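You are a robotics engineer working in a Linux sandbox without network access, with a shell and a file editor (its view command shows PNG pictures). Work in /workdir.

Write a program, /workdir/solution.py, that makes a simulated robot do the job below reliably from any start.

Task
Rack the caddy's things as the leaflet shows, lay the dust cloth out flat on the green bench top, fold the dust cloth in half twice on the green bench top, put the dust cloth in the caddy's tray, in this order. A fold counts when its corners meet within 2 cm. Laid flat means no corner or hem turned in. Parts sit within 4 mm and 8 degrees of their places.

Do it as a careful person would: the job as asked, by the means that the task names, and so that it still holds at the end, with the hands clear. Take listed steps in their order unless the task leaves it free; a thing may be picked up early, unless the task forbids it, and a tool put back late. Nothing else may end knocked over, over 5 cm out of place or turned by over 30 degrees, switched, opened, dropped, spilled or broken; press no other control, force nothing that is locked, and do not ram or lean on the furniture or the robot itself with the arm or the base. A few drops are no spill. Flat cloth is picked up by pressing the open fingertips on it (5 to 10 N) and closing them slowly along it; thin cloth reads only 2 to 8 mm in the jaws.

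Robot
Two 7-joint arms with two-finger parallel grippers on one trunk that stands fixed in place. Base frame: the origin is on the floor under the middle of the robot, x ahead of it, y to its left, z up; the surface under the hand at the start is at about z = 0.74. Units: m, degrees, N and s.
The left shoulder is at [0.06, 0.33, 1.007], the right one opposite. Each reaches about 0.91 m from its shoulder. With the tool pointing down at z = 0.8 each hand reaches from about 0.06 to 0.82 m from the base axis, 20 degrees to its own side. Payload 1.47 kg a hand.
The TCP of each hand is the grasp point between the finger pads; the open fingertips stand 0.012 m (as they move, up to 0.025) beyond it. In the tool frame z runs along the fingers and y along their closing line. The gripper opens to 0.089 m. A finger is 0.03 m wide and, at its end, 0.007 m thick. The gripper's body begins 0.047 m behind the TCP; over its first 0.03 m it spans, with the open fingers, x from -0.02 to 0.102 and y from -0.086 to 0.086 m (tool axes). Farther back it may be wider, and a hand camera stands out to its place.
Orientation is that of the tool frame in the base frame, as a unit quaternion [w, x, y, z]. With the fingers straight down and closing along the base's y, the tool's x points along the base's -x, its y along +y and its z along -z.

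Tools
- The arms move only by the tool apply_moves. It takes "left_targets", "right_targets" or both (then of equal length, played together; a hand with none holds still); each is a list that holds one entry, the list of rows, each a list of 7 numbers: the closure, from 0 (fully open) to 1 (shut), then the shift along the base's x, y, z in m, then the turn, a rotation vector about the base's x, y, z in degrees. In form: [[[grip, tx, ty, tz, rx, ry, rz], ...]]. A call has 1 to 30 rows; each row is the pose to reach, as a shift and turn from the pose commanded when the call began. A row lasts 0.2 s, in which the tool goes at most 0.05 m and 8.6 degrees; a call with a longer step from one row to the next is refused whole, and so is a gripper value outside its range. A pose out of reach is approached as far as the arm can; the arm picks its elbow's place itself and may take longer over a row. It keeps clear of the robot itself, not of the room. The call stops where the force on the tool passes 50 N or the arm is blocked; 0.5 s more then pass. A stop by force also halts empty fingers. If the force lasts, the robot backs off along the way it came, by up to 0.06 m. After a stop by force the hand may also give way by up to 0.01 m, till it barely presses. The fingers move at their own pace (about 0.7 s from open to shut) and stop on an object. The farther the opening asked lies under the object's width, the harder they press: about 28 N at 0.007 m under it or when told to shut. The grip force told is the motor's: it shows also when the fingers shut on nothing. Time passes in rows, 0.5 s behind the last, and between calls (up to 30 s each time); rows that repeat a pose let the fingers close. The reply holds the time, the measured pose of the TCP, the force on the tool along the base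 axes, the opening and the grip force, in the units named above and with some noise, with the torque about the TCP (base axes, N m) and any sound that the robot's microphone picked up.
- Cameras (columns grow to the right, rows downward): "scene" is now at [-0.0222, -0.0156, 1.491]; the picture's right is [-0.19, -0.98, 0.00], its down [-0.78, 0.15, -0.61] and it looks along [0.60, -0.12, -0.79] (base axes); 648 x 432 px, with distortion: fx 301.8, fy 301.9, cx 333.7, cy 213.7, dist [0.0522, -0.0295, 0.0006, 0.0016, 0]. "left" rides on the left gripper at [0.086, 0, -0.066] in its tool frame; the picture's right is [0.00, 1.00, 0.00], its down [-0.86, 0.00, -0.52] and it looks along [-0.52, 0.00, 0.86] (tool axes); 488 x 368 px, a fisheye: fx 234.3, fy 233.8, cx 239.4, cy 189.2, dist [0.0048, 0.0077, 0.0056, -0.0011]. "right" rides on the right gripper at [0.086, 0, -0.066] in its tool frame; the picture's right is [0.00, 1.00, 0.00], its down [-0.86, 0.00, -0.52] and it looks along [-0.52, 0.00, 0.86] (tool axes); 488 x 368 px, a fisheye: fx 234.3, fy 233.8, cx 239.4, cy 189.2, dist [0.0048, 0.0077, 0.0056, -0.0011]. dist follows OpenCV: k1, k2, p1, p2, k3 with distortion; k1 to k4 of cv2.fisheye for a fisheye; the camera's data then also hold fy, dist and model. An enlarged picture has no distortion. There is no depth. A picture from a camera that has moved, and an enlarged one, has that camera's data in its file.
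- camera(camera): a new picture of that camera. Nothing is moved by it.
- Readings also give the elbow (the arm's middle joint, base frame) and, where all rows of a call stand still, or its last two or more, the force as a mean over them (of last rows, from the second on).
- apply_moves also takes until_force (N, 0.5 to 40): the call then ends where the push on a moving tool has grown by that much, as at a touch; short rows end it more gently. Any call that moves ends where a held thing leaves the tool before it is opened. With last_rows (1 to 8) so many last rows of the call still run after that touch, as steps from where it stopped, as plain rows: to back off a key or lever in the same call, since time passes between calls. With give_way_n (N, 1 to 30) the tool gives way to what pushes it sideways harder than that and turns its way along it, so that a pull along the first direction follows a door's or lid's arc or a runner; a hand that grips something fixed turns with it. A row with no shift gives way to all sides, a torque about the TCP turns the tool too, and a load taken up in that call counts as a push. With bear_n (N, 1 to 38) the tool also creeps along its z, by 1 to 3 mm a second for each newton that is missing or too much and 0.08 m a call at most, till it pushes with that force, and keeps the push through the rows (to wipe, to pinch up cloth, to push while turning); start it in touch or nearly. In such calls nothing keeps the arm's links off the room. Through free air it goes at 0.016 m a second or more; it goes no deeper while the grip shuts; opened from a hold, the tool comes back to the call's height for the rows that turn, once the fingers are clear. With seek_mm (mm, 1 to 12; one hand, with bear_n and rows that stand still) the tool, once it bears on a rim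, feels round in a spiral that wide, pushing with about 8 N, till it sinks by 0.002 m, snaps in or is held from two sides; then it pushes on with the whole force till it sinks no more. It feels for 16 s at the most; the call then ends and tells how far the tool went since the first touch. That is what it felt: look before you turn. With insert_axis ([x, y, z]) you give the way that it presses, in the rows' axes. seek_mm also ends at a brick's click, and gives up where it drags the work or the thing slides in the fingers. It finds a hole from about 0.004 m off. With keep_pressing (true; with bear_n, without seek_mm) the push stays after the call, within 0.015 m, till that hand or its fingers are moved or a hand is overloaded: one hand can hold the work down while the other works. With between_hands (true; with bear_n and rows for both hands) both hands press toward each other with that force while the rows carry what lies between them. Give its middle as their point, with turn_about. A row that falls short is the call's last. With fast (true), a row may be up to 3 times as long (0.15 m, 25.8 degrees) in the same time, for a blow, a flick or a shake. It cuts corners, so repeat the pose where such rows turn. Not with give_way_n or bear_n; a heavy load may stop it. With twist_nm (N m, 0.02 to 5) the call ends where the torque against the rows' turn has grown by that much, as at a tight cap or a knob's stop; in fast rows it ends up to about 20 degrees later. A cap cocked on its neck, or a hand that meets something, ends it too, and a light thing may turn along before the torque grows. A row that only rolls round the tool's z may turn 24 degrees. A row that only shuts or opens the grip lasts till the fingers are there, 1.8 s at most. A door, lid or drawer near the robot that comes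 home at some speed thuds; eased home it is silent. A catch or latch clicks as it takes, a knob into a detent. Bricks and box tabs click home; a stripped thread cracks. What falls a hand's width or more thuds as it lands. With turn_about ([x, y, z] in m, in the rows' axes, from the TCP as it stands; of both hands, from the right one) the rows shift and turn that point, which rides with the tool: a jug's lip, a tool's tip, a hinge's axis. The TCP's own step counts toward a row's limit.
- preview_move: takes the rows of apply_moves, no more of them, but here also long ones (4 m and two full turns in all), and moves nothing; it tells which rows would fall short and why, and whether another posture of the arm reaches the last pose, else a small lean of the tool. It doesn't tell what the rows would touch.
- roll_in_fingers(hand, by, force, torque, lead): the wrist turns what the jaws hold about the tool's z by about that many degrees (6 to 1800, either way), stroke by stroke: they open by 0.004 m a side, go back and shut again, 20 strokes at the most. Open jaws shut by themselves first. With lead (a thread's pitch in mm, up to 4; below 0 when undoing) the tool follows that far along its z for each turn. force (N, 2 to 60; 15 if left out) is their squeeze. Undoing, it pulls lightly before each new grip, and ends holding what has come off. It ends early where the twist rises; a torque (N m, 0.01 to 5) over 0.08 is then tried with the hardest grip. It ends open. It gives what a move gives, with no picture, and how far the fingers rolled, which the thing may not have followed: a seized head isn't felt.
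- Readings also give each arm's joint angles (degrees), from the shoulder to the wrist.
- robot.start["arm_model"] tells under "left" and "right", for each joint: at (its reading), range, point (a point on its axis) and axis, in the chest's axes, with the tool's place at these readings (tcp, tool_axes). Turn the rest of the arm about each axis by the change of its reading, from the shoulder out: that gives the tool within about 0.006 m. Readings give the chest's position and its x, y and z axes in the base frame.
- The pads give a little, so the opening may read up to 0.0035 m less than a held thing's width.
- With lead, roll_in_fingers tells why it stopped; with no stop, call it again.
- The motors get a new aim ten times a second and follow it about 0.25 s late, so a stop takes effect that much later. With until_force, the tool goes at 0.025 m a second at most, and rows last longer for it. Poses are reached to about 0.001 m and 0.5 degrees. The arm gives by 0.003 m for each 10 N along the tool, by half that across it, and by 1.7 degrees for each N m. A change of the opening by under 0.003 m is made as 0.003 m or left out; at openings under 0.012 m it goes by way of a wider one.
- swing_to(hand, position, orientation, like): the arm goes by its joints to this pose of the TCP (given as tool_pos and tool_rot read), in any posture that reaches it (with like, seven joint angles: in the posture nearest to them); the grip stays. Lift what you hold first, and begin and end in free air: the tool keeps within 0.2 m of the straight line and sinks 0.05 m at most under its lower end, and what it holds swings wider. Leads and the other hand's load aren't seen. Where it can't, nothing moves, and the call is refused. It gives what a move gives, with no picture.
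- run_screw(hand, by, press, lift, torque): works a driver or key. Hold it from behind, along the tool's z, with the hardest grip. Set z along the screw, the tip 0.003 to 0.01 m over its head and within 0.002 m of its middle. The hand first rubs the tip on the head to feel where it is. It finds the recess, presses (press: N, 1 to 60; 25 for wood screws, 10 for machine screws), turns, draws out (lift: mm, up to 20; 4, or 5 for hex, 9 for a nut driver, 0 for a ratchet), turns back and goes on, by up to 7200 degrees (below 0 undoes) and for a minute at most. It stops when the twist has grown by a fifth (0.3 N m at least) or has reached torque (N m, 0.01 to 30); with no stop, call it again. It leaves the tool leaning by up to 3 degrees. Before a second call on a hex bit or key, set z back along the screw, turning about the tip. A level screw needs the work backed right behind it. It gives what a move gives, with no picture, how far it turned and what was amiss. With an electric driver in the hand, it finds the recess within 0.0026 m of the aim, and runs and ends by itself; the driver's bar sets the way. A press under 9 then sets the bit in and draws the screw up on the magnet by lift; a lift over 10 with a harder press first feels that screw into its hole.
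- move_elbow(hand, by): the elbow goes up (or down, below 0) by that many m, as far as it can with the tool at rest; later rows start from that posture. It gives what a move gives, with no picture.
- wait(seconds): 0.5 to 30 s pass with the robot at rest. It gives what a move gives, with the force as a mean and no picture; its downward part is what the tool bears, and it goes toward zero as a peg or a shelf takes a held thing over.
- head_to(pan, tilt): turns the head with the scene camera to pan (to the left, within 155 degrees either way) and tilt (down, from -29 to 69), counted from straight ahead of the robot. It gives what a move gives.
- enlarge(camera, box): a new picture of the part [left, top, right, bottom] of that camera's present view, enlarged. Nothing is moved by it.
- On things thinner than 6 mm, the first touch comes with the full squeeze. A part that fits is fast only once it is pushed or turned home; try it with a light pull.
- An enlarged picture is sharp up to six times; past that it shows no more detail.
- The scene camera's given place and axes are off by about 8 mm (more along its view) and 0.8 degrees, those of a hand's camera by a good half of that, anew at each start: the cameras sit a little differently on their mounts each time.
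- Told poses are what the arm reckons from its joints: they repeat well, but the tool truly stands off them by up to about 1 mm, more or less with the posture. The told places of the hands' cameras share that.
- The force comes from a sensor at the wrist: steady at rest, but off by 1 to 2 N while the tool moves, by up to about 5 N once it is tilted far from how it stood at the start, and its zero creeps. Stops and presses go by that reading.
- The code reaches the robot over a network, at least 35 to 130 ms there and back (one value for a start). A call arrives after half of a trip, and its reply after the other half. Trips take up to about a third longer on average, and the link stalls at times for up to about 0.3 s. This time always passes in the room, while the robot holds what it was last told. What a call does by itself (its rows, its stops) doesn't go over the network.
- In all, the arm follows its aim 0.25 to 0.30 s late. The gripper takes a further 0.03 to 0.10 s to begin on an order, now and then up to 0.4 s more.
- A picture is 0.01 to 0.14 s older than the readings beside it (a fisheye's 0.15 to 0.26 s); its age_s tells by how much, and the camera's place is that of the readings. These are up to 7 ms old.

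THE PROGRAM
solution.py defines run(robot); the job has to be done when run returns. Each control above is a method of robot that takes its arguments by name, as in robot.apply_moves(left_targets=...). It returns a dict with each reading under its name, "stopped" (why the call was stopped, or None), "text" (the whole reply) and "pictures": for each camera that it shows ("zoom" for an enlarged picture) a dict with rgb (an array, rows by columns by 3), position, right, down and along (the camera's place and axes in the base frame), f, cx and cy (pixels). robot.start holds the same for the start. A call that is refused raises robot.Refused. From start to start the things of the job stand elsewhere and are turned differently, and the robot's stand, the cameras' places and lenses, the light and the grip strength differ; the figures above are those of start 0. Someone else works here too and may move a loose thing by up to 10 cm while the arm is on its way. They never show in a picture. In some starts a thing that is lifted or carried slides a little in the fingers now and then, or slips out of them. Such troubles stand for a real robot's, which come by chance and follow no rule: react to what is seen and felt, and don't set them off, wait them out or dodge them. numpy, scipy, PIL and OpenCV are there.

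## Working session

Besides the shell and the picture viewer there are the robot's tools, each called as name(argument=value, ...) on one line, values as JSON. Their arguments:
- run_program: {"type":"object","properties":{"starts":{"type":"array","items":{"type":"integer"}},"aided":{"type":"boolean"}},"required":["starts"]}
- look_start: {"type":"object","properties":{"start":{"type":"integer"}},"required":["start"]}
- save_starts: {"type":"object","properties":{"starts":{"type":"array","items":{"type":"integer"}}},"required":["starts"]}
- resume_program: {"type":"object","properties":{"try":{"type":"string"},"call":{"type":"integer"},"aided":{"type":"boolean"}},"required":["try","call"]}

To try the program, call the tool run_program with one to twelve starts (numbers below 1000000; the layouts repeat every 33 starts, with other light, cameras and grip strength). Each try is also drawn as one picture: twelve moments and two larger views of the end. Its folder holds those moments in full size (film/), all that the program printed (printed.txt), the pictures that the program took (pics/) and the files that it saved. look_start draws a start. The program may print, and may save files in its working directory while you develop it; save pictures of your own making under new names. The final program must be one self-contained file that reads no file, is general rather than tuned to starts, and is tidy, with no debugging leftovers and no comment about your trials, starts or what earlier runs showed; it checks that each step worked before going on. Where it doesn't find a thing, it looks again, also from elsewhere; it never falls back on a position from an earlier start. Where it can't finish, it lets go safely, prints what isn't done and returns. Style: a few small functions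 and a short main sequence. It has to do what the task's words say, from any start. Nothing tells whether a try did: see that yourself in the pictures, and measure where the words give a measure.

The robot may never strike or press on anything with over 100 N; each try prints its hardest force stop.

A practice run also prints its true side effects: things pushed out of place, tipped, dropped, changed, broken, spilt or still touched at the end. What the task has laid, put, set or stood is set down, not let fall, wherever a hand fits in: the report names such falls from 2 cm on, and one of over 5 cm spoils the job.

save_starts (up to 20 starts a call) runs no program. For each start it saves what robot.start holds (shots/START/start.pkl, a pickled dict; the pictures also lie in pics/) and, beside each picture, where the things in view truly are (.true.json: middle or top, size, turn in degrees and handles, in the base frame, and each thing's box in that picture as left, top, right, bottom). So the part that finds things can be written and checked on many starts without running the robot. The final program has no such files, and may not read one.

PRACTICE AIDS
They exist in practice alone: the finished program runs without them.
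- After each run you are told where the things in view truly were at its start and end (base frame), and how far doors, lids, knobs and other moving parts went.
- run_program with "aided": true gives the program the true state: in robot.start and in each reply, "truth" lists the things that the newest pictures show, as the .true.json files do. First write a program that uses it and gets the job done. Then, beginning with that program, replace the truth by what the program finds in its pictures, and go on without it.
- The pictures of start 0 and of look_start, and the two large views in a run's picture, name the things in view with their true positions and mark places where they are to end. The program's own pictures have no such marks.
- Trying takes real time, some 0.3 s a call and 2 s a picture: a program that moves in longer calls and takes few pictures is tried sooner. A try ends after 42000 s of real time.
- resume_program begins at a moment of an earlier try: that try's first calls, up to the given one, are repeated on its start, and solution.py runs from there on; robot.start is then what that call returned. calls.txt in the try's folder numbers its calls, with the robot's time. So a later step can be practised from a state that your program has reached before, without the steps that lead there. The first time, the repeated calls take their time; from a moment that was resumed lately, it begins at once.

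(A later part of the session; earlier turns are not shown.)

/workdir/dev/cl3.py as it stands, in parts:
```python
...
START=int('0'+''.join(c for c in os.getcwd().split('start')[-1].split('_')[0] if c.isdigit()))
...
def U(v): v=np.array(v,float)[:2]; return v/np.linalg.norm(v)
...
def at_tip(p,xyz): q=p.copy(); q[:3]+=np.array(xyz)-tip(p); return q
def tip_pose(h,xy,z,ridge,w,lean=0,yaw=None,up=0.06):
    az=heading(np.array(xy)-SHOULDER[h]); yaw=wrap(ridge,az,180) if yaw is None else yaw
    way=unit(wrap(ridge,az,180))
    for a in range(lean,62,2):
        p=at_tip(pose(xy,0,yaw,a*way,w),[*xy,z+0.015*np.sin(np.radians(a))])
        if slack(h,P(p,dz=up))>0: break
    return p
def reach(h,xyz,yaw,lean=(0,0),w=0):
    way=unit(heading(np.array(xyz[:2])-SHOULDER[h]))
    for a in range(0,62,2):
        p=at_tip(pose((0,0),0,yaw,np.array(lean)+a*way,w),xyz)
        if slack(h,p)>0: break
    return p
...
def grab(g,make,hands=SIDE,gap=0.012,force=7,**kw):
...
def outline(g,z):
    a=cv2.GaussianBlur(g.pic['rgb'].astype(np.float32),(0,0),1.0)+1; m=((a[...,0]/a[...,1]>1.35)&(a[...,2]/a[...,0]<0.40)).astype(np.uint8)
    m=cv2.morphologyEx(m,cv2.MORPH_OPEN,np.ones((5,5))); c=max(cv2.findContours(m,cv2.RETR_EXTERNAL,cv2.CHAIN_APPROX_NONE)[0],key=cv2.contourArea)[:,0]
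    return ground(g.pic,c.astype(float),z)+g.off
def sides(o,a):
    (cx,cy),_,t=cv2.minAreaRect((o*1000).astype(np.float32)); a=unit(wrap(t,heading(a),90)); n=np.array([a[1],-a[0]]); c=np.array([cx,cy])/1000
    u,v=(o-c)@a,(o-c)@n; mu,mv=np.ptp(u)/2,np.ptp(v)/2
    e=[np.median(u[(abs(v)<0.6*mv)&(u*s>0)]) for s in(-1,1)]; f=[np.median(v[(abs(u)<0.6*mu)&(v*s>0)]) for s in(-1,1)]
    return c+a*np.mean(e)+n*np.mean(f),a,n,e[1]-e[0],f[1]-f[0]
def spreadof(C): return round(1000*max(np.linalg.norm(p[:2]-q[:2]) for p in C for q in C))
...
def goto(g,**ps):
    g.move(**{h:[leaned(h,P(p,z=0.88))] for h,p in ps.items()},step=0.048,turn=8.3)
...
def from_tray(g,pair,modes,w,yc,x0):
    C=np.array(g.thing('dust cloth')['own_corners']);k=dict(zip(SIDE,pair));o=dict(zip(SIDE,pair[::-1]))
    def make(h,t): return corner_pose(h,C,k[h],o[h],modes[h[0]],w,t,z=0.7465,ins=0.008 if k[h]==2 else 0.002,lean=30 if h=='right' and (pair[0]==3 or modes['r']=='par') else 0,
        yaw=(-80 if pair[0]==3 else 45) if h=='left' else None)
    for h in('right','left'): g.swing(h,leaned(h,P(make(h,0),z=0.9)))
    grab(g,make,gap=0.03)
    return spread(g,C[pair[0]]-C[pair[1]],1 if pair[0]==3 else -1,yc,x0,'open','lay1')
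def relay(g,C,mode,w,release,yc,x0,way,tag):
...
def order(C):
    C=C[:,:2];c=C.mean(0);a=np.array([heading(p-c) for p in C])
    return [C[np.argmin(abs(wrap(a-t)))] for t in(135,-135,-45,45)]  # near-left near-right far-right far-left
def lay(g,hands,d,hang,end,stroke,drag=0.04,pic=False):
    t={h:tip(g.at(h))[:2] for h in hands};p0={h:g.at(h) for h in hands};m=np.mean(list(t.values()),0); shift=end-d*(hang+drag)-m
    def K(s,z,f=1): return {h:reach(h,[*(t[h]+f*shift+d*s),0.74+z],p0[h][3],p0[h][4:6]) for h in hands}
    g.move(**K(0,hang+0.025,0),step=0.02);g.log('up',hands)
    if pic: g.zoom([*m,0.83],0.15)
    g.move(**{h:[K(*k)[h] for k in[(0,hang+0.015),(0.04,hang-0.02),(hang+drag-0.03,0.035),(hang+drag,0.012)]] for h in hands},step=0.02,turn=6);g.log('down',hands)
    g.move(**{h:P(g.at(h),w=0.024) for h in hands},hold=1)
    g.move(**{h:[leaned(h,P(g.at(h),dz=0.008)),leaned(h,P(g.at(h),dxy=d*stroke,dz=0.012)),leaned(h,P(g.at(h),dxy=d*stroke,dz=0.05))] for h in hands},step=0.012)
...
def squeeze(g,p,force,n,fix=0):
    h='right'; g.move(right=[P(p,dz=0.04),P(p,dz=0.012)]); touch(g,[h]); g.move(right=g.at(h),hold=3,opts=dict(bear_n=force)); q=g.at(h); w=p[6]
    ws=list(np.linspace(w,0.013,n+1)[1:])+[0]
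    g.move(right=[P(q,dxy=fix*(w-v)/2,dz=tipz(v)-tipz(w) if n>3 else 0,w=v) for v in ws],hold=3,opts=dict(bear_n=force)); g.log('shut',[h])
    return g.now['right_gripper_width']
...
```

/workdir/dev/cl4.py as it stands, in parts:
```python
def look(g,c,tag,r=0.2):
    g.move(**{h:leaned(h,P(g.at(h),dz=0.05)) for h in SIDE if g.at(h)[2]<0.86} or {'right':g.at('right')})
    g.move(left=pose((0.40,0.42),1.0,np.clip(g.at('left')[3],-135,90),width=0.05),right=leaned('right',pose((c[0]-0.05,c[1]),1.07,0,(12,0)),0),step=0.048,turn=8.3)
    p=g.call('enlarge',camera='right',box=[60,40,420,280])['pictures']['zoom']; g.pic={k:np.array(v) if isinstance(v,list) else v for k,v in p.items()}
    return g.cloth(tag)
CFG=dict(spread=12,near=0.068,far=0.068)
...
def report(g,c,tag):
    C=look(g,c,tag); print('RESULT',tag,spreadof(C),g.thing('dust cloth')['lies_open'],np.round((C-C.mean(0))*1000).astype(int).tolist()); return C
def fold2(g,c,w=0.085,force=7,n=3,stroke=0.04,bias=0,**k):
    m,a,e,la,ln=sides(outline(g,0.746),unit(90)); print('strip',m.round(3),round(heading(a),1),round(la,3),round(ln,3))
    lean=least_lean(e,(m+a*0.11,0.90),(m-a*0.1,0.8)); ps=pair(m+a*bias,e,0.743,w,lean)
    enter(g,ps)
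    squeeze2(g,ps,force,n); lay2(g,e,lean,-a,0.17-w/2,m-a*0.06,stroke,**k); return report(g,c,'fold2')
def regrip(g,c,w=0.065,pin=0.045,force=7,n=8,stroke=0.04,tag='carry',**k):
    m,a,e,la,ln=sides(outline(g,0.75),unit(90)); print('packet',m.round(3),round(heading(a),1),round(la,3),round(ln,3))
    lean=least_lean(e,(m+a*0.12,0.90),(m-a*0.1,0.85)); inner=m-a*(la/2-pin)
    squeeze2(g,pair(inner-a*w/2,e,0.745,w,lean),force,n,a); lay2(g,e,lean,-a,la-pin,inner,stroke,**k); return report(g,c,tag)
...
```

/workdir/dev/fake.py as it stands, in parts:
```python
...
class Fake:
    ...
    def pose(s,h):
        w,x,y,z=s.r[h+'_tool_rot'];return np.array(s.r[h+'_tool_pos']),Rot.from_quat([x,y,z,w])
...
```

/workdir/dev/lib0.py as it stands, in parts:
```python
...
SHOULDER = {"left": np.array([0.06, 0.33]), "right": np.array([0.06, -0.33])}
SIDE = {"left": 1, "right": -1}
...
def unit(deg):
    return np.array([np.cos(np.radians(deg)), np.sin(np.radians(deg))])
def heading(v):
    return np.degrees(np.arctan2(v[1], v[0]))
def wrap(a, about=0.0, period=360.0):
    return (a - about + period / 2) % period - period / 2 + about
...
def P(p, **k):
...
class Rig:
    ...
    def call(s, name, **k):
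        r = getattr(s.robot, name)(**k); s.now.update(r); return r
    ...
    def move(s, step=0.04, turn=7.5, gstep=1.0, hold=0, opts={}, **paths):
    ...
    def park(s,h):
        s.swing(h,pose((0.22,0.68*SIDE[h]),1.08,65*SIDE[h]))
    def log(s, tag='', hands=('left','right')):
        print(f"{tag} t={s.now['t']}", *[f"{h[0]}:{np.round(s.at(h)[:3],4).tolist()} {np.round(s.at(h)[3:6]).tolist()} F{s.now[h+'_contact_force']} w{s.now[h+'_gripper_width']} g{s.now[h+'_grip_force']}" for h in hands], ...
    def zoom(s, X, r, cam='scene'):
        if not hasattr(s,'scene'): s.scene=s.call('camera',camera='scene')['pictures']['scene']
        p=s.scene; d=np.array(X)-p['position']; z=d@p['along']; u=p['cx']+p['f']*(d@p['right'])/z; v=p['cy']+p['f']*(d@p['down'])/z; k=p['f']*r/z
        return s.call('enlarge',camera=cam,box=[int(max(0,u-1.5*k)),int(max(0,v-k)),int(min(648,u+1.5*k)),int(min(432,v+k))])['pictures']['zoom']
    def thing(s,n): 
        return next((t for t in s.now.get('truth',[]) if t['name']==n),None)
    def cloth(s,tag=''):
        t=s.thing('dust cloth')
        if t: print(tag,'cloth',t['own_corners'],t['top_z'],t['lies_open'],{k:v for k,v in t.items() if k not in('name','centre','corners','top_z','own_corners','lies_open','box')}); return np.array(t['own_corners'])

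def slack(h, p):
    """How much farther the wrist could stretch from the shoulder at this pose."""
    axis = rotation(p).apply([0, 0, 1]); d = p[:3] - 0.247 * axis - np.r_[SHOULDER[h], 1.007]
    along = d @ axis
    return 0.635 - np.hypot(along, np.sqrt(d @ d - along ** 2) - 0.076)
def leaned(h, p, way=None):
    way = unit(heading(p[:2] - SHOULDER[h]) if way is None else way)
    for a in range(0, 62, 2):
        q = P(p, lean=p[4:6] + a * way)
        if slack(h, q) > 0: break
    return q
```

View /tmp/a.png

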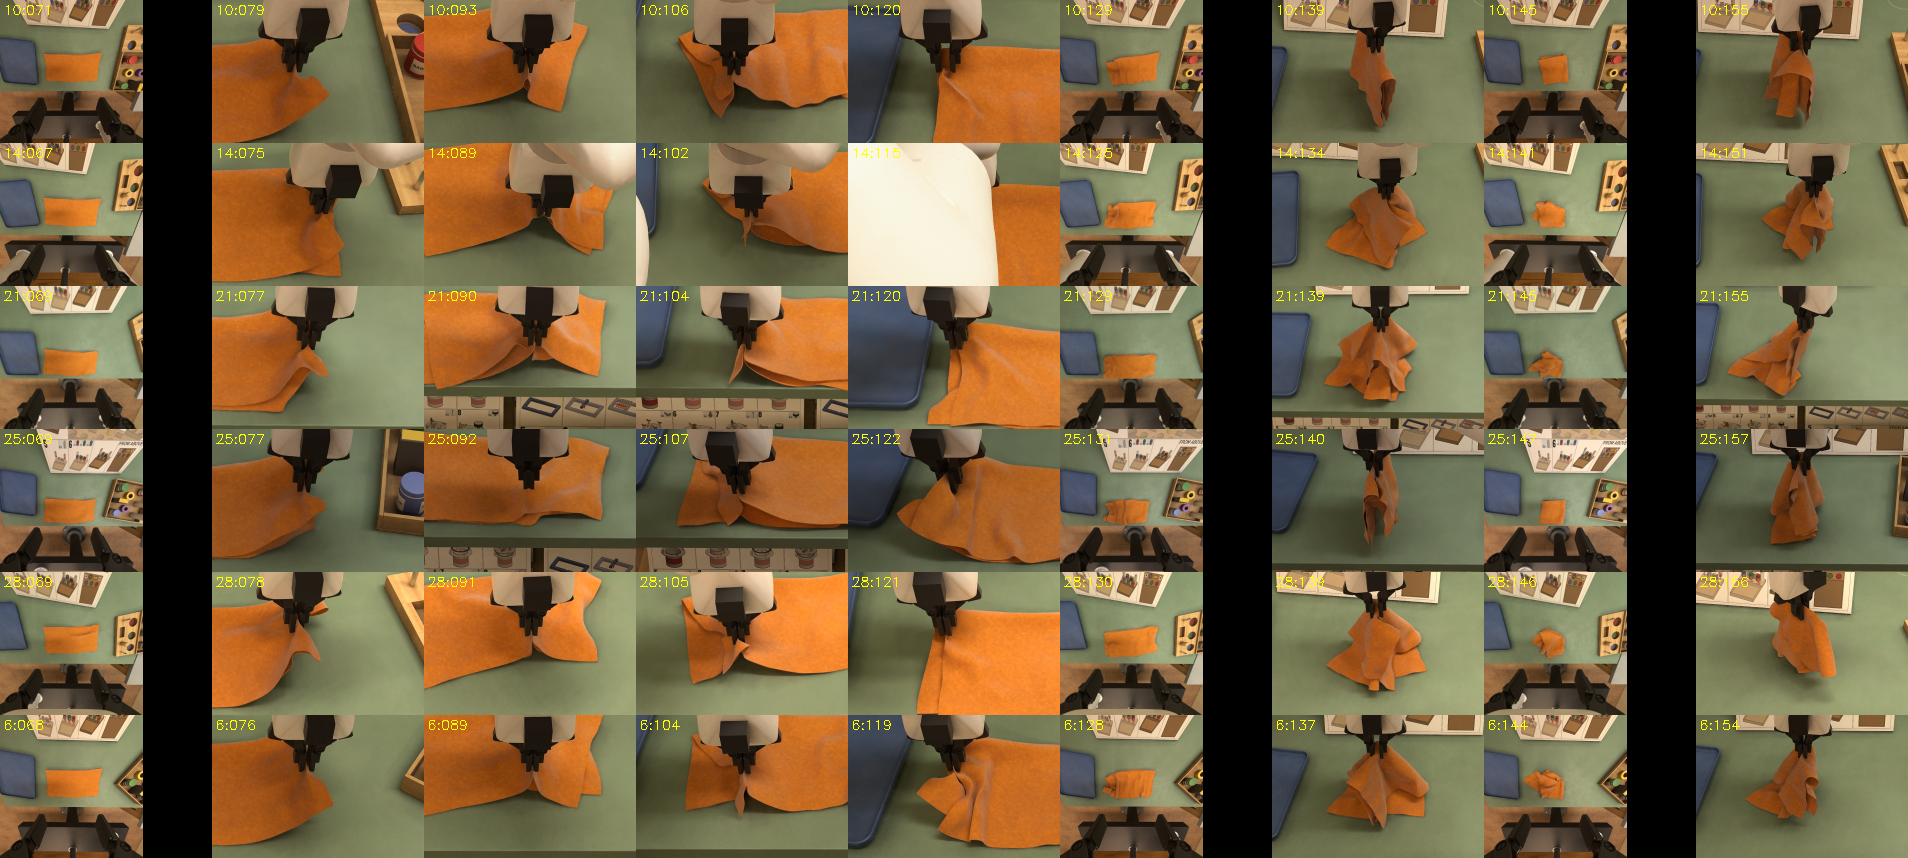

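```bash
cd /workdir && cat >> dev/cl4.py <<'E'
def fold1(g,C,c,hem,w=0.05,stroke=0.03,way=1):
    Q=order(C);m=dict(left=(Q[0]+Q[3])/2,right=(Q[1]+Q[2])/2);a=U(m['left']-m['right']);d=np.array([a[1],-a[0]])*way; mid=(m['left']+m['right'])/2
    def make(h,t): return tip_pose(h,m[h]-SIDE[h]*a*(0.025+0.01*t)-d*0.002,0.742,heading(a),w+0.01*t,yaw=wrap(heading(a*SIDE[h]),90*SIDE[h]))
    goto(g,**{h:make(h,0) for h in SIDE});grab(g,make);lay(g,SIDE,d,0.17-w/2,np.array([hem+(0.17-w/2 if way==1 else w/2),mid[1]]),stroke,drag=0.03)
    C=look(g,c,'fold1'); s=C[np.argsort(C[:,1])]; print('RESULT fold1',spreadof(s[:2]),spreadof(s[2:])); return C
def solo(xy,z,ridge,w,lean): 
    way=unit(wrap(ridge,heading(np.array(xy)-SHOULDER['right']),180)); return at_tip(pose((0,0),0,heading(way),lean*way,w),[*xy,z+0.015*np.sin(np.radians(lean))])
def solo_lean(ridge,*pts):
    l=next(l for l in range(0,60,2) if all(slack('right',solo(xy,z,ridge,0,l))>0 for xy,z in pts)); print('lean',l); return l
def classic1(g,c,q,pin=0.035,w=0.06,low=0.010,over=-0.006):
    m,a,e,la,ln=sides(outline(g,0.746),unit(90)); print('strip',m.round(3),round(heading(a),1),round(la,3),round(ln,3))
    m=m+e*(q-ln/2); r=la/2-pin; lean=solo_lean(heading(e),(m+a*(r+0.03),0.78),(m,0.87)); K=lambda s,z,w=0: solo(m+a*s,0.74+z,heading(e),w,lean)
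    p=tip_pose('right',m-a*(r+w/2),0.743,heading(e),w); goto(g,right=p); print('GRIP classic',squeeze(g,p,7,8,a))
    g.move(right=[P(g.at('right'),dz=0.015),K(-r+0.03,0.05),K(-0.02,r-0.025)],step=0.02); g.zoom([*m,0.79],0.13)
    g.move(right=[K(0.02,r-0.025),K(r-0.03,0.045),K(r+over,low)],step=0.02); g.cloth('down'); g.zoom([*(m+a*0.1),0.75],0.10)
    g.move(right=[K(r+over,low,0.03),K(r+0.06,low,0.03),leaned('right',K(r+0.06,0.08,0.03))],step=0.012,gstep=0.015)
    return report(g,c,'fold2')
def by_hem(g,c,q,side,pin=0.04,w=0.065,low=0.010,stroke=0.05,drag=0.04):
    m,a,e,la,ln=sides(outline(g,0.75),unit(90)); print('packet',m.round(3),round(heading(a),1),round(la,3),round(ln,3))
    d,n,L,W=(a,e,la,ln) if side=='open' else (-e,-a,ln,la)
    at=m+d*(L/2-pin)+n*(q-W/2); hang=L-pin; end=at+(np.array([0,c[1]-m[1]]) if side=='open' else 0); s0=end-d*(hang+drag)
    p=tip_pose('right',at+d*w/2,0.745,heading(n),w); goto(g,right=p); print('GRIP',side,q,squeeze(g,p,7,8,-d)); yaw=p[3]
    K=lambda xy,z,w=0: reach('right',[*xy,0.74+z],yaw,w=w); top=np.hypot(hang,W-q)*0.5+hang*0.5
    g.move(right=[P(g.at('right'),dz=0.015),K(at-d*0.07,0.09),K(at-d*0.11,top+0.03)],step=0.02,turn=6); g.zoom([*m,0.83],0.14)
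    g.move(right=[K(s0+d*s,z) for s,z in[(0,top+0.015),(0.04,hang-0.02),(hang+drag-0.03,0.035),(hang+drag,low)]],step=0.02,turn=6); g.cloth('down'); g.zoom([*(end-d*0.04),0.75],0.10)
    g.move(right=[K(end+d*0.03,low,0.06),K(end+d*0.03,low,0.06),K(end+d*(0.03+stroke),low,0.06),K(end+d*(0.03+stroke),0.08,0.06)],step=0.012,gstep=0.02)
    return report(g,c,'carry')
def mid_edge(g,c,x0,w=0.089):
    m,a,n,la,ln=sides(outline(g,0.746),unit(90)); print('strip',m.round(3),round(heading(a),1),round(la,3),round(ln,3))
    p=tip_pose('right',m,0.745,heading(n),w); goto(g,right=p); print('GRIP mid',squeeze(g,p,7,8)); hang=0.17-w/2; y=m[1]
    K=lambda x,z,yaw=90,w=0: reach('right',[x,y,0.74+z],yaw,w=w)
    g.move(right=[K(m[0],hang+0.04,p[3]),K(x0-0.015,hang+0.04),K(x0-0.015,0.04)],step=0.025,turn=6,hold=2); g.zoom([x0,y,0.74],0.12)
    g.move(right=[K(x0+0.03,0.03),K(x0+0.18,0.012)],step=0.015); g.cloth('down')
    g.move(right=[K(x0+0.18,0.012,w=0.03),K(x0+0.18,0.02,w=0.03),K(x0+0.22,0.024,w=0.03),K(x0+0.22,0.09,w=0.03)],step=0.012)
    return report(g,c,'fold2')
E
cat > /tmp/m.py <<'E'
V={6:('A',0.085,[('open',0.085),('open',0.05)]),10:('A',0.055,[('open',0.05),('hem',0.085)]),21:('A',0.07,[('hem',0.085),('open',0.085)]),
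   1:('A',0.085,[('open',0.065),('hem',0.06)]),5:('A',0.07,[('hem',0.06),('open',0.065)]),24:('A',0.055,[('open',0.085),('open',0.04)]),
   14:('B',),12:('B',),15:('B',),19:('E',),20:('E',),28:('E',)}
def run(robot):
    if '/runs/' in os.getcwd(): sys.stdout=open('log.txt','w',buffering=1)
    g=Rig(robot); v=V[START]; g.off=np.zeros(2)
    for h in SIDE: g.park(h)
    g.call('head_to',pan=0,tilt=50); g.scene=g.call('camera',camera='scene')['pictures']['scene']
    x0=g.thing('green bench top')['top'][0]-0.32; yc=float(np.clip(np.mean(g.thing('dust cloth')['own_corners'],0)[1]-0.345,-0.08,0.02)); c=[x0+0.17,yc,0.74]; print('at',x0,yc)
    try:
        C=from_tray(g,(1,2),dict(l='par',r='par'),0.045,yc,x0); way=1
        for k in range(3):
            C,wy=relay(g,C,'perp',0.05,0.055,yc,x0,way,f'lay{k+2}'); way=-wy
            if g.thing('dust cloth')['lies_open']>0.93: break
        else: return
        g.off=C.mean(0)[:2]-sides(outline(g,0.742),unit(90))[0]; print('off',g.off)
        fold1(g,C,c,max(x0+0.045,0.36 if v[0]=='B' else 0),way=-1 if v[0]=='B' else 1)
        if v[0]=='A':
            C=classic1(g,c,v[1])
            for side,q in v[2]:
                if spreadof(C)>80: break
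                C=by_hem(g,c,q,side)
        if v[0]=='B':
            CFG.update(spread=16,near=0.07,far=0.055); C=fold2(g,c,bias=0.004)
            for k in range(2):
                if spreadof(C)>80: break
                C=regrip(g,c)
        if v[0]=='E': mid_edge(g,c,x0)
    except Abort as e: print('ABORT',e); g.log('abort'); g.call('camera',camera='scene')
E
cat dev/lib0.py dev/cl3.py dev/cl4.py /tmp/m.py > solution.py; python3 dev/fake.py 1 5 6 10 12 14 15 19 20 21 24 28 | grep -v -E '^(RESULT|strip|packet|PINCH|off|relay|GRIP|ARMS)'
```

```text
at 0.40099999999999997 -0.0012499999999999734
lean 0
1 t 148 calls 80
at 0.35100000000000003 0.02
lean 0
5 t 148 calls 80
at 0.35100000000000003 0.02
lean 0
6 t 145 calls 80
at 0.40099999999999997 -0.06174999999999997
lean 0
10 t 148 calls 80
at 0.40099999999999997 -0.08
lean -4
lean -2
lean -2
12 t 161 calls 82
at 0.25099999999999995 -0.05399999999999999
lean -4
lean -4
lean -4
14 t 161 calls 82
at 0.451 -0.08
lean 6
lean 8
lean 8
15 t 162 calls 82
at 0.451 -0.02174999999999999
19 t 112 calls 55
at 0.35100000000000003 0.02
20 t 112 calls 55
at 0.451 -0.021249999999999936
lean 0
21 t 148 calls 80
at 0.451 -0.08
lean 0
24 t 146 calls 80
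at 0.40099999999999997 0.02
28 t 113 calls 55
```

run_program(starts=[6,10,21,1,5,24,14,12,15,19,20,28], aided=true)

```text
start 6: the program ran to its end; ended at 143 s after 67 calls; force stops 0; side effects: none; picture: runs/015_start6/film.png
truly, at the start (base frame, m): blue tester pot middle [0.44, -0.435, 0.774], turned -36.0 degrees; green tester pot middle [0.525, -0.317, 0.774], turned -36.0 degrees; red tester pot middle [0.644, -0.402, 0.774], turned -36.0 degrees; roller sleeve middle [0.601, -0.461, 0.796], turned -126.0 degrees; roller sleeve middle [0.559, -0.52, 0.796], turned -126.0 degrees; yellow edging tape middle [0.565, -0.386, 0.758], turned -126.0 degrees; purple edging tape middle [0.518, -0.451, 0.758], turned -126.0 degrees; sanding sponge middle [0.483, -0.376, 0.783], turned 144.0 degrees; dust cloth middle [0.55, 0.362, 0.757], its own corners [[0.678, 0.452, 0.745], [0.469, 0.479, 0.745], [0.412, 0.283, 0.755], [0.636, 0.247, 0.745]], 43% lying open; green bench top top [0.671, -0.02, 0.74], turned -90.0 degrees; caddy's tray top [0.542, -0.419, 0.746], turned -126.0 degrees; paint caddy middle [0.588, -0.452, 0.775], turned -126.0 degrees; leaflet middle [0.83, -0.012, 0.873], turned -91.0 degrees; cloth tray middle [0.55, 0.36, 0.748], turned -98.0 degrees
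truly, at the end (base frame, m): blue tester pot middle [0.44, -0.435, 0.774], turned -36.0 degrees; green tester pot middle [0.525, -0.317, 0.774], turned -36.0 degrees; red tester pot middle [0.644, -0.402, 0.774], turned -36.0 degrees; roller sleeve middle [0.601, -0.461, 0.796], turned -126.0 degrees; roller sleeve middle [0.559, -0.52, 0.796], turned -126.0 degrees; yellow edging tape middle [0.565, -0.386, 0.758], turned -126.0 degrees; purple edging tape middle [0.518, -0.451, 0.758], turned -126.0 degrees; sanding sponge middle [0.483, -0.376, 0.783], turned 144.0 degrees; dust cloth middle [0.485, 0.073, 0.747], its own corners [[0.392, 0.151, 0.741], [0.388, 0.149, 0.742], [0.403, 0.177, 0.741], [0.413, -0.015, 0.743]], 31% lying open; green bench top top [0.671, -0.02, 0.74], turned -90.0 degrees; caddy's tray top [0.542, -0.419, 0.746], turned -126.0 degrees; cloth tray middle [0.55, 0.36, 0.748], turned -98.0 degrees; leaflet middle [0.83, -0.012, 0.873], turned -91.0 degrees

start 10: the program ran to its end; ended at 136 s after 66 calls; force stops 0; side effects: none; picture: runs/015_start10/film.png
truly, at the start (base frame, m): blue tester pot middle [0.452, -0.516, 0.774], turned -1.0 degrees; green tester pot middle [0.454, -0.37, 0.774], turned -1.0 degrees; red tester pot middle [0.6, -0.372, 0.774], turned -1.0 degrees; roller sleeve middle [0.599, -0.445, 0.796], turned -91.0 degrees; roller sleeve middle [0.598, -0.518, 0.796], turned -91.0 degrees; yellow edging tape middle [0.527, -0.404, 0.758], turned -91.0 degrees; purple edging tape middle [0.526, -0.484, 0.758], turned -91.0 degrees; sanding sponge middle [0.453, -0.443, 0.783], turned 179.0 degrees; dust cloth middle [0.587, 0.28, 0.757], its own corners [[0.711, 0.376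, 0.745], [0.501, 0.393, 0.745], [0.452, 0.195, 0.755], [0.678, 0.169, 0.745]], 42% lying open; green bench top top [0.721, -0.02, 0.74], turned -90.0 degrees; caddy's tray top [0.526, -0.444, 0.746], turned -91.0 degrees; paint caddy middle [0.583, -0.445, 0.775], turned -91.0 degrees; cloth tray middle [0.587, 0.278, 0.748], turned -96.0 degrees; leaflet middle [0.862, -0.042, 0.873], turned -93.0 degrees
truly, at the end (base frame, m): blue tester pot middle [0.452, -0.516, 0.774], turned -1.0 degrees; green tester pot middle [0.454, -0.37, 0.774], turned -1.0 degrees; red tester pot middle [0.6, -0.372, 0.774], turned -1.0 degrees; roller sleeve middle [0.599, -0.445, 0.796], turned -91.0 degrees; roller sleeve middle [0.598, -0.518, 0.796], turned -91.0 degrees; yellow edging tape middle [0.527, -0.404, 0.758], turned -91.0 degrees; purple edging tape middle [0.526, -0.484, 0.758], turned -91.0 degrees; sanding sponge middle [0.453, -0.443, 0.783], turned 179.0 degrees; dust cloth middle [0.518, 0.02, 0.747], its own corners [[0.458, 0.117, 0.741], [0.445, 0.096, 0.742], [0.471, 0.161, 0.758], [0.421, -0.064, 0.753]], 31% lying open; green bench top top [0.721, -0.02, 0.74], turned -90.0 degrees; caddy's tray top [0.526, -0.444, 0.746], turned -91.0 degrees; cloth tray middle [0.587, 0.278, 0.748], turned -96.0 degrees; leaflet middle [0.862, -0.042, 0.873], turned -93.0 degrees

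start 21: the program ran to its end; ended at 138 s after 65 calls; force stops 0; side effects: none; picture: runs/015_start21/film.png
truly, at the start (base frame, m): blue tester pot middle [0.635, -0.641, 0.774], turned 32.0 degrees; green tester pot middle [0.556, -0.518, 0.774], turned 32.0 degrees; red tester pot middle [0.68, -0.44, 0.774], turned 32.0 degrees; roller sleeve middle [0.719, -0.501, 0.796], turned -58.0 degrees; roller sleeve middle [0.758, -0.563, 0.796], turned -58.0 degrees; yellow edging tape middle [0.636, -0.506, 0.758], turned -58.0 degrees; purple edging tape middle [0.679, -0.574, 0.758], turned -58.0 degrees; sanding sponge middle [0.595, -0.579, 0.783], turned -148.0 degrees; dust cloth middle [0.609, 0.321, 0.757], its own corners [[0.723, 0.427, 0.745], [0.513, 0.425, 0.745], [0.482, 0.224, 0.755], [0.71, 0.219, 0.745]], 42% lying open; green bench top top [0.771, -0.02, 0.74], turned -90.0 degrees; caddy's tray top [0.657, -0.54, 0.746], turned -58.0 degrees
truly, at the end (base frame, m): blue tester pot middle [0.635, -0.641, 0.774], turned 32.0 degrees; green tester pot middle [0.556, -0.518, 0.774], turned 32.0 degrees; red tester pot middle [0.68, -0.44, 0.774], turned 32.0 degrees; roller sleeve middle [0.719, -0.501, 0.796], turned -58.0 degrees; roller sleeve middle [0.758, -0.563, 0.796], turned -58.0 degrees; yellow edging tape middle [0.636, -0.506, 0.758], turned -58.0 degrees; purple edging tape middle [0.679, -0.574, 0.758], turned -58.0 degrees; sanding sponge middle [0.595, -0.579, 0.783], turned -148.0 degrees; dust cloth middle [0.572, 0.061, 0.747], its own corners [[0.493, 0.143, 0.741], [0.487, 0.135, 0.741], [0.498, 0.164, 0.741], [0.551, 0.095, 0.767]], 27% lying open; green bench top top [0.771, -0.02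, 0.74], turned -90.0 degrees; caddy's tray top [0.657, -0.54, 0.746], turned -58.0 degrees; cloth tray middle [0.609, 0.319, 0.748], turned -91.0 degrees; leaflet middle [0.919, -0.005, 0.873], turned -89.0 degrees

start 1: the program ran to its end; ended at 193 s after 92 calls; force stops 0; side effects: none; picture: runs/015_start1/film.png
truly, at the start (base frame, m): blue tester pot middle [0.573, -0.278, 0.774], turned -121.0 degrees; green tester pot middle [0.699, -0.352, 0.774], turned -121.0 degrees; red tester pot middle [0.625, -0.478, 0.774], turned -121.0 degrees; roller sleeve middle [0.562, -0.441, 0.796], turned 149.0 degrees; roller sleeve middle [0.499, -0.403, 0.796], turned 149.0 degrees; yellow edging tape middle [0.634, -0.398, 0.758], turned 149.0 degrees; purple edging tape middle [0.565, -0.357, 0.758], turned 149.0 degrees; sanding sponge middle [0.636, -0.315, 0.783], turned 59.0 degrees; dust cloth middle [0.593, 0.341, 0.757], its own corners [[0.716, 0.437, 0.745], [0.506, 0.453, 0.745], [0.458, 0.255, 0.755], [0.684, 0.23, 0.745]], 42% lying open; green bench top top [0.721, 0.03, 0.74], turned -90.0 degrees; caddy's tray top [0.599, -0.378, 0.746], turned 149.0 degrees; cloth tray middle [0.593, 0.339, 0.748], turned -96.0 degrees; paint caddy middle [0.57, -0.427, 0.775], turned 149.0 degrees
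truly, at the end (base frame, m): blue tester pot middle [0.573, -0.278, 0.774], turned -121.0 degrees; green tester pot middle [0.699, -0.352, 0.774], turned -121.0 degrees; red tester pot middle [0.625, -0.478, 0.774], turned -121.0 degrees; roller sleeve middle [0.562, -0.441, 0.796], turned 149.0 degrees; roller sleeve middle [0.499, -0.403, 0.796], turned 149.0 degrees; yellow edging tape middle [0.634, -0.398, 0.758], turned 149.0 degrees; purple edging tape middle [0.565, -0.357, 0.758], turned 149.0 degrees; sanding sponge middle [0.636, -0.315, 0.783], turned 59.0 degrees; dust cloth middle [0.491, 0.021, 0.751], its own corners [[0.457, 0.136, 0.741], [0.615, 0.067, 0.761], [0.362, 0.059, 0.71], [0.392, 0.057, 0.749]], 30% lying open; green bench top top [0.721, 0.03, 0.74], turned -90.0 degrees; caddy's tray top [0.599, -0.378, 0.746], turned 149.0 degrees; cloth tray middle [0.593, 0.339, 0.748], turned -96.0 degrees

start 5: the program crashed; ended at 193 s after 92 calls; force stops 0; side effects: none; picture: runs/015_start5/film.png
truly, at the start (base frame, m): blue tester pot middle [0.785, -0.399, 0.774], turned 158.0 degrees; green tester pot middle [0.731, -0.534, 0.774], turned 158.0 degrees; red tester pot middle [0.595, -0.481, 0.774], turned 158.0 degrees; roller sleeve middle [0.622, -0.413, 0.796], turned 68.0 degrees; roller sleeve middle [0.649, -0.345, 0.796], turned 68.0 degrees; yellow edging tape middle [0.675, -0.477, 0.758], turned 68.0 degrees; purple edging tape middle [0.705, -0.402, 0.758], turned 68.0 degrees; sanding sponge middle [0.758, -0.467, 0.783], turned -22.0 degrees; dust cloth middle [0.604, 0.392, 0.757], its own corners [[0.714, 0.502, 0.745], [0.504, 0.492, 0.745], [0.481, 0.29, 0.755], [0.708, 0.293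, 0.745]], 42% lying open; green bench top top [0.671, 0.03, 0.74], turned -90.0 degrees; caddy's tray top [0.69, -0.44, 0.746], turned 68.0 degrees
truly, at the end (base frame, m): blue tester pot middle [0.785, -0.399, 0.774], turned 158.0 degrees; green tester pot middle [0.731, -0.534, 0.774], turned 158.0 degrees; red tester pot middle [0.595, -0.481, 0.774], turned 158.0 degrees; roller sleeve middle [0.622, -0.413, 0.796], turned 68.0 degrees; roller sleeve middle [0.649, -0.345, 0.796], turned 68.0 degrees; yellow edging tape middle [0.675, -0.477, 0.758], turned 68.0 degrees; purple edging tape middle [0.705, -0.402, 0.758], turned 68.0 degrees; sanding sponge middle [0.758, -0.467, 0.783], turned -22.0 degrees; dust cloth middle [0.478, 0.036, 0.743], its own corners [[0.391, -0.138, 0.744], [0.411, 0.198, 0.741], [0.424, 0.216, 0.741], [0.385, -0.116, 0.741]], 52% lying open; green bench top top [0.671, 0.03, 0.74], turned -90.0 degrees; caddy's tray top [0.69, -0.44, 0.746], turned 68.0 degrees; cloth tray middle [0.604, 0.389, 0.748], turned -88.0 degrees; leaflet middle [0.8, 0.004, 0.873], turned -87.0 degrees
Traceback (most recent call last):
  File "solution.py", line 408, in run
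    C=classic1(g,c,v[1])
  File "solution.py", line 366, in classic1
    m=m+e*(q-ln/2); r=la/2-pin; lean=solo_lean(heading(e),(m+a*(r+0.03),0.78),(m,0.87)); K=lambda s,z,w=0: solo(m+a*s,0.74+z,heading(e),w,lean)
                                     ~~~~~~~~~^^^^^^^^^^^^^^^^^^^^^^^^^^^^^^^^^^^^^^^^^
  File "solution.py", line 363, in solo_lean
    l=next(l for l in range(0,60,2) if all(slack('right',solo(xy,z,ridge,0,l))>0 for xy,z in pts)); print('lean',l); return l
StopIteration

start 24: the program ran to its end; ended at 192 s after 93 calls; force stops 0; side effects: none; picture: runs/015_start24/film.png
truly, at the start (base frame, m): blue tester pot middle [0.62, -0.74, 0.774], turned 59.0 degrees; green tester pot middle [0.495, -0.665, 0.774], turned 59.0 degrees; red tester pot middle [0.57, -0.54, 0.774], turned 59.0 degrees; roller sleeve middle [0.632, -0.577, 0.796], turned -31.0 degrees; roller sleeve middle [0.695, -0.615, 0.796], turned -31.0 degrees; yellow edging tape middle [0.56, -0.619, 0.758], turned -31.0 degrees; purple edging tape middle [0.629, -0.661, 0.758], turned -31.0 degrees; sanding sponge middle [0.557, -0.703, 0.783], turned -121.0 degrees; dust cloth middle [0.733, 0.254, 0.757], its own corners [[0.849, 0.359, 0.745], [0.639, 0.36, 0.745], [0.605, 0.159, 0.755], [0.833, 0.15, 0.745]], 42% lying open; green bench top top [0.771, -0.12, 0.74], turned -90.0 degrees; caddy's tray top [0.595, -0.64, 0.746], turned -31.0 degrees; paint caddy middle [0.624, -0.591, 0.775], turned -31.0 degrees
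truly, at the end (base frame, m): blue tester pot middle [0.62, -0.74, 0.774], turned 59.0 degrees; green tester pot middle [0.495, -0.665, 0.774], turned 59.0 degrees; red tester pot middle [0.57, -0.54, 0.774], turned 59.0 degrees; roller sleeve middle [0.632, -0.577, 0.796], turned -31.0 degrees; roller sleeve middle [0.695, -0.615, 0.796], turned -31.0 degrees; yellow edging tape middle [0.56, -0.619, 0.758], turned -31.0 degrees; purple edging tape middle [0.629, -0.661, 0.758], turned -31.0 degrees; sanding sponge middle [0.557, -0.703, 0.783], turned -121.0 degrees; dust cloth middle [0.578, -0.098, 0.748], its own corners [[0.507, 0.001, 0.741], [0.501, -0.016, 0.743], [0.485, -0.087, 0.748], [0.479, -0.044, 0.742]], 27% lying open; green bench top top [0.771, -0.12, 0.74], turned -90.0 degrees; caddy's tray top [0.595, -0.64, 0.746], turned -31.0 degrees; leaflet middle [0.932, -0.108, 0.873], turned -84.0 degrees

start 14: the program ran to its end; ended at 181 s after 81 calls; force stops 0; side effects: none; picture: runs/015_start14/film.png
truly, at the start (base frame, m): blue tester pot middle [0.634, -0.598, 0.774], turned 94.0 degrees; green tester pot middle [0.488, -0.608, 0.774], turned 94.0 degrees; red tester pot middle [0.478, -0.462, 0.774], turned 94.0 degrees; roller sleeve middle [0.551, -0.457, 0.796], turned 4.0 degrees; roller sleeve middle [0.624, -0.452, 0.796], turned 4.0 degrees; yellow edging tape middle [0.516, -0.533, 0.758], turned 4.0 degrees; purple edging tape middle [0.596, -0.527, 0.758], turned 4.0 degrees; sanding sponge middle [0.561, -0.603, 0.783], turned -86.0 degrees; dust cloth middle [0.44, 0.288, 0.757], its own corners [[0.544, 0.405, 0.745], [0.335, 0.383, 0.745], [0.323, 0.18, 0.755], [0.551, 0.196, 0.745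]], 43% lying open; green bench top top [0.571, 0.03, 0.74], turned -90.0 degrees; caddy's tray top [0.556, -0.53, 0.746], turned 4.0 degrees; leaflet middle [0.72, 0.08, 0.873], turned -94.0 degrees; cloth tray middle [0.441, 0.286, 0.748], turned -85.0 degrees; paint caddy middle [0.552, -0.473, 0.775], turned 4.0 degrees
truly, at the end (base frame, m): blue tester pot middle [0.634, -0.598, 0.774], turned 94.0 degrees; green tester pot middle [0.488, -0.608, 0.774], turned 94.0 degrees; red tester pot middle [0.478, -0.462, 0.774], turned 94.0 degrees; roller sleeve middle [0.551, -0.457, 0.796], turned 4.0 degrees; roller sleeve middle [0.624, -0.452, 0.796], turned 4.0 degrees; yellow edging tape middle [0.516, -0.533, 0.758], turned 4.0 degrees; purple edging tape middle [0.596, -0.527, 0.758], turned 4.0 degrees; sanding sponge middle [0.561, -0.603, 0.783], turned -86.0 degrees; dust cloth middle [0.446, -0.048, 0.752], its own corners [[0.538, 0.006, 0.743], [0.488, 0.051, 0.741], [0.503, -0.03, 0.741], [0.535, -0.057, 0.742]], 23% lying open; green bench top top [0.571, 0.03, 0.74], turned -90.0 degrees; caddy's tray top [0.556, -0.53, 0.746], turned 4.0 degrees; cloth tray middle [0.441, 0.286, 0.748], turned -85.0 degrees; leaflet middle [0.72, 0.08, 0.873], turned -94.0 degrees

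start 12: the program ran to its end; ended at 192 s after 85 calls; force stops 0; side effects: none; picture: runs/015_start12/film.png
truly, at the start (base frame, m): blue tester pot middle [0.621, -0.763, 0.774], turned 63.0 degrees; green tester pot middle [0.491, -0.697, 0.774], turned 63.0 degrees; red tester pot middle [0.556, -0.567, 0.774], turned 63.0 degrees; roller sleeve middle [0.621, -0.599, 0.796], turned -27.0 degrees; roller sleeve middle [0.687, -0.632, 0.796], turned -27.0 degrees; yellow edging tape middle [0.553, -0.647, 0.758], turned -27.0 degrees; purple edging tape middle [0.625, -0.683, 0.758], turned -27.0 degrees; sanding sponge middle [0.556, -0.73, 0.783], turned -117.0 degrees; dust cloth middle [0.605, 0.166, 0.757], its own corners [[0.709, 0.282, 0.745], [0.499, 0.261, 0.745], [0.487, 0.057, 0.755], [0.714, 0.072, 0.745]], 42% lying open; green bench top top [0.721, -0.12, 0.74], turned -90.0 degrees; caddy's tray top [0.589, -0.665, 0.746], turned -27.0 degrees; paint caddy middle [0.614, -0.614, 0.775], turned -27.0 degrees
truly, at the end (base frame, m): blue tester pot middle [0.621, -0.763, 0.774], turned 63.0 degrees; green tester pot middle [0.491, -0.697, 0.774], turned 63.0 degrees; red tester pot middle [0.556, -0.567, 0.774], turned 63.0 degrees; roller sleeve middle [0.621, -0.599, 0.796], turned -27.0 degrees; roller sleeve middle [0.687, -0.632, 0.796], turned -27.0 degrees; yellow edging tape middle [0.553, -0.647, 0.758], turned -27.0 degrees; purple edging tape middle [0.625, -0.683, 0.758], turned -27.0 degrees; sanding sponge middle [0.556, -0.73, 0.783], turned -117.0 degrees; dust cloth middle [0.534, -0.071, 0.75], its own corners [[0.625, 0.003, 0.741], [0.559, -0.034, 0.741], [0.59, -0.084, 0.741], [0.607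, -0.07, 0.741]], 22% lying open; green bench top top [0.721, -0.12, 0.74], turned -90.0 degrees; caddy's tray top [0.589, -0.665, 0.746], turned -27.0 degrees; cloth tray middle [0.626, 0.127, 0.748], turned -92.0 degrees; leaflet middle [0.867, -0.013, 0.873], turned -91.0 degrees

start 15: the program crashed; ended at 182 s after 81 calls; force stops 0; side effects: none; picture: runs/015_start15/film.png
truly, at the start (base frame, m): blue tester pot middle [0.752, -0.393, 0.774], turned -179.0 degrees; green tester pot middle [0.754, -0.539, 0.774], turned -179.0 degrees; red tester pot middle [0.608, -0.541, 0.774], turned -179.0 degrees; roller sleeve middle [0.607, -0.468, 0.796], turned 91.0 degrees; roller sleeve middle [0.606, -0.395, 0.796], turned 91.0 degrees; yellow edging tape middle [0.681, -0.507, 0.758], turned 91.0 degrees; purple edging tape middle [0.68, -0.427, 0.758], turned 91.0 degrees; sanding sponge middle [0.753, -0.466, 0.783], turned 1.0 degrees; dust cloth middle [0.623, 0.201, 0.757], its own corners [[0.721, 0.323, 0.745], [0.512, 0.29, 0.745], [0.511, 0.086, 0.755], [0.737, 0.114, 0.745]], 43% lying open; green bench top top [0.771, -0.12, 0.74], turned -90.0 degrees; caddy's tray top [0.68, -0.467, 0.746], turned 91.0 degrees; cloth tray middle [0.623, 0.199, 0.748], turned -82.0 degrees
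truly, at the end (base frame, m): blue tester pot middle [0.752, -0.393, 0.774], turned -179.0 degrees; green tester pot middle [0.754, -0.539, 0.774], turned -179.0 degrees; red tester pot middle [0.608, -0.541, 0.774], turned -179.0 degrees; roller sleeve middle [0.607, -0.468, 0.796], turned 91.0 degrees; roller sleeve middle [0.606, -0.395, 0.796], turned 91.0 degrees; yellow edging tape middle [0.681, -0.507, 0.758], turned 91.0 degrees; purple edging tape middle [0.68, -0.427, 0.758], turned 91.0 degrees; sanding sponge middle [0.753, -0.466, 0.783], turned 1.0 degrees; dust cloth middle [0.583, -0.077, 0.747], its own corners [[0.664, -0.001, 0.755], [0.612, -0.006, 0.741], [0.628, -0.034, 0.741], [0.654, -0.025, 0.741]], 26% lying open; green bench top top [0.771, -0.12, 0.74], turned -90.0 degrees; caddy's tray top [0.68, -0.467, 0.746], turned 91.0 degrees; cloth tray middle [0.623, 0.199, 0.748], turned -82.0 degrees; leaflet middle [0.91, -0.069, 0.873], turned -85.0 degrees
Traceback (most recent call last):
  File "solution.py", line 416, in run
    C=regrip(g,c)
  File "solution.py", line 329, in regrip
    lean=least_lean(e,(m+a*0.12,0.90),(m-a*0.1,0.85)); inner=m-a*(la/2-pin)
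  File "solution.py", line 305, in least_lean
    l=next(l for l in range(-4,50,2) if all(slack(h,p)>0 for m,z in pts for h,p in pair(m,e,z,0,l).items())); print('lean',l); return l
StopIteration

start 19: the program ran to its end; ended at 164 s after 65 calls; force stops 0; side effects: none; picture: runs/015_start19/film.png
truly, at the start (base frame, m): blue tester pot middle [0.523, -0.328, 0.774], turned -118.0 degrees; green tester pot middle [0.652, -0.396, 0.774], turned -118.0 degrees; red tester pot middle [0.584, -0.525, 0.774], turned -118.0 degrees; roller sleeve middle [0.52, -0.491, 0.796], turned 152.0 degrees; roller sleeve middle [0.455, -0.457, 0.796], turned 152.0 degrees; yellow edging tape middle [0.589, -0.445, 0.758], turned 152.0 degrees; purple edging tape middle [0.518, -0.408, 0.758], turned 152.0 degrees; sanding sponge middle [0.588, -0.362, 0.783], turned 62.0 degrees; dust cloth middle [0.611, 0.321, 0.757], its own corners [[0.735, 0.415, 0.745], [0.525, 0.434, 0.745], [0.475, 0.236, 0.755], [0.701, 0.208, 0.745]], 43% lying open; green bench top top [0.771, -0.02, 0.74], turned -90.0 degrees; caddy's tray top [0.554, -0.426, 0.746], turned 152.0 degrees; paint caddy middle [0.527, -0.477, 0.775], turned 152.0 degrees
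truly, at the end (base frame, m): blue tester pot middle [0.523, -0.328, 0.774], turned -118.0 degrees; green tester pot middle [0.652, -0.396, 0.774], turned -118.0 degrees; red tester pot middle [0.584, -0.525, 0.774], turned -118.0 degrees; roller sleeve middle [0.52, -0.491, 0.796], turned 152.0 degrees; roller sleeve middle [0.455, -0.457, 0.796], turned 152.0 degrees; yellow edging tape middle [0.589, -0.445, 0.758], turned 152.0 degrees; purple edging tape middle [0.518, -0.408, 0.758], turned 152.0 degrees; sanding sponge middle [0.588, -0.362, 0.783], turned 62.0 degrees; dust cloth middle [0.586, -0.022, 0.746], its own corners [[0.496, -0.087, 0.744], [0.501, -0.094, 0.746], [0.503, -0.101, 0.741], [0.498, -0.087, 0.743]], 26% lying open; green bench top top [0.771, -0.02, 0.74], turned -90.0 degrees; caddy's tray top [0.554, -0.426, 0.746], turned 152.0 degrees; cloth tray middle [0.611, 0.318, 0.748], turned -96.0 degrees; leaflet middle [0.897, -0.065, 0.873], turned -87.0 degrees

start 20: the program ran to its end; ended at 145 s after 67 calls; force stops 0; side effects: none; picture: runs/015_start20/film.png
truly, at the start (base frame, m): blue tester pot middle [0.787, -0.318, 0.774], turned 178.0 degrees; green tester pot middle [0.781, -0.463, 0.774], turned 178.0 degrees; red tester pot middle [0.636, -0.458, 0.774], turned 178.0 degrees; roller sleeve middle [0.638, -0.385, 0.796], turned 88.0 degrees; roller sleeve middle [0.641, -0.312, 0.796], turned 88.0 degrees; yellow edging tape middle [0.71, -0.428, 0.758], turned 88.0 degrees; purple edging tape middle [0.713, -0.348, 0.758], turned 88.0 degrees; sanding sponge middle [0.784, -0.39, 0.783], turned -2.0 degrees; dust cloth middle [0.533, 0.374, 0.757], its own corners [[0.66, 0.465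, 0.745], [0.451, 0.49, 0.745], [0.394, 0.294, 0.755], [0.619, 0.26, 0.745]], 43% lying open; green bench top top [0.671, 0.03, 0.74], turned -90.0 degrees; caddy's tray top [0.711, -0.388, 0.746], turned 88.0 degrees; leaflet middle [0.797, 0.143, 0.873], turned -91.0 degrees; cloth tray middle [0.533, 0.372, 0.748], turned -98.0 degrees
truly, at the end (base frame, m): blue tester pot middle [0.787, -0.318, 0.774], turned 178.0 degrees; green tester pot middle [0.781, -0.463, 0.774], turned 178.0 degrees; red tester pot middle [0.636, -0.458, 0.774], turned 178.0 degrees; roller sleeve middle [0.638, -0.385, 0.796], turned 88.0 degrees; roller sleeve middle [0.641, -0.312, 0.796], turned 88.0 degrees; yellow edging tape middle [0.71, -0.428, 0.758], turned 88.0 degrees; purple edging tape middle [0.713, -0.348, 0.758], turned 88.0 degrees; sanding sponge middle [0.784, -0.39, 0.783], turned -2.0 degrees; dust cloth middle [0.485, 0.023, 0.75], its own corners [[0.392, -0.055, 0.741], [0.409, -0.056, 0.742], [0.401, -0.017, 0.741], [0.4, -0.046, 0.741]], 25% lying open; green bench top top [0.671, 0.03, 0.74], turned -90.0 degrees; caddy's tray top [0.711, -0.388, 0.746], turned 88.0 degrees; cloth tray middle [0.533, 0.372, 0.748], turned -98.0 degrees; leaflet middle [0.797, 0.143, 0.873], turned -91.0 degrees

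start 28: the program ran to its end; ended at 145 s after 65 calls; force stops 0; side effects: none; picture: runs/015_start28/film.png
truly, at the start (base frame, m): blue tester pot middle [0.708, -0.55, 0.774], turned 101.0 degrees; green tester pot middle [0.565, -0.579, 0.774], turned 101.0 degrees; red tester pot middle [0.536, -0.435, 0.774], turned 101.0 degrees; roller sleeve middle [0.608, -0.421, 0.796], turned 11.0 degrees; roller sleeve middle [0.68, -0.407, 0.796], turned 11.0 degrees; yellow edging tape middle [0.583, -0.501, 0.758], turned 11.0 degrees; purple edging tape middle [0.662, -0.485, 0.758], turned 11.0 degrees; sanding sponge middle [0.637, -0.564, 0.783], turned -79.0 degrees; dust cloth middle [0.626, 0.422, 0.757], its own corners [[0.735, 0.534, 0.745], [0.525, 0.522, 0.745], [0.504, 0.319, 0.755], [0.732, 0.325, 0.745]], 43% lying open; green bench top top [0.721, 0.08, 0.74], turned -90.0 degrees; caddy's tray top [0.622, -0.493, 0.746], turned 11.0 degrees
truly, at the end (base frame, m): blue tester pot middle [0.708, -0.55, 0.774], turned 101.0 degrees; green tester pot middle [0.565, -0.579, 0.774], turned 101.0 degrees; red tester pot middle [0.536, -0.435, 0.774], turned 101.0 degrees; roller sleeve middle [0.608, -0.421, 0.796], turned 11.0 degrees; roller sleeve middle [0.68, -0.407, 0.796], turned 11.0 degrees; yellow edging tape middle [0.583, -0.501, 0.758], turned 11.0 degrees; purple edging tape middle [0.662, -0.485, 0.758], turned 11.0 degrees; sanding sponge middle [0.637, -0.564, 0.783], turned -79.0 degrees; dust cloth middle [0.537, 0.017, 0.746], its own corners [[0.447, -0.064, 0.741], [0.468, -0.071, 0.743], [0.466, -0.071, 0.741], [0.463, -0.051, 0.742]], 27% lying open; green bench top top [0.721, 0.08,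 0.74], turned -90.0 degrees; caddy's tray top [0.622, -0.493, 0.746], turned 11.0 degrees; cloth tray middle [0.626, 0.42, 0.748], turned -88.0 degrees; leaflet middle [0.863, 0.082, 0.873], turned -98.0 degrees
```

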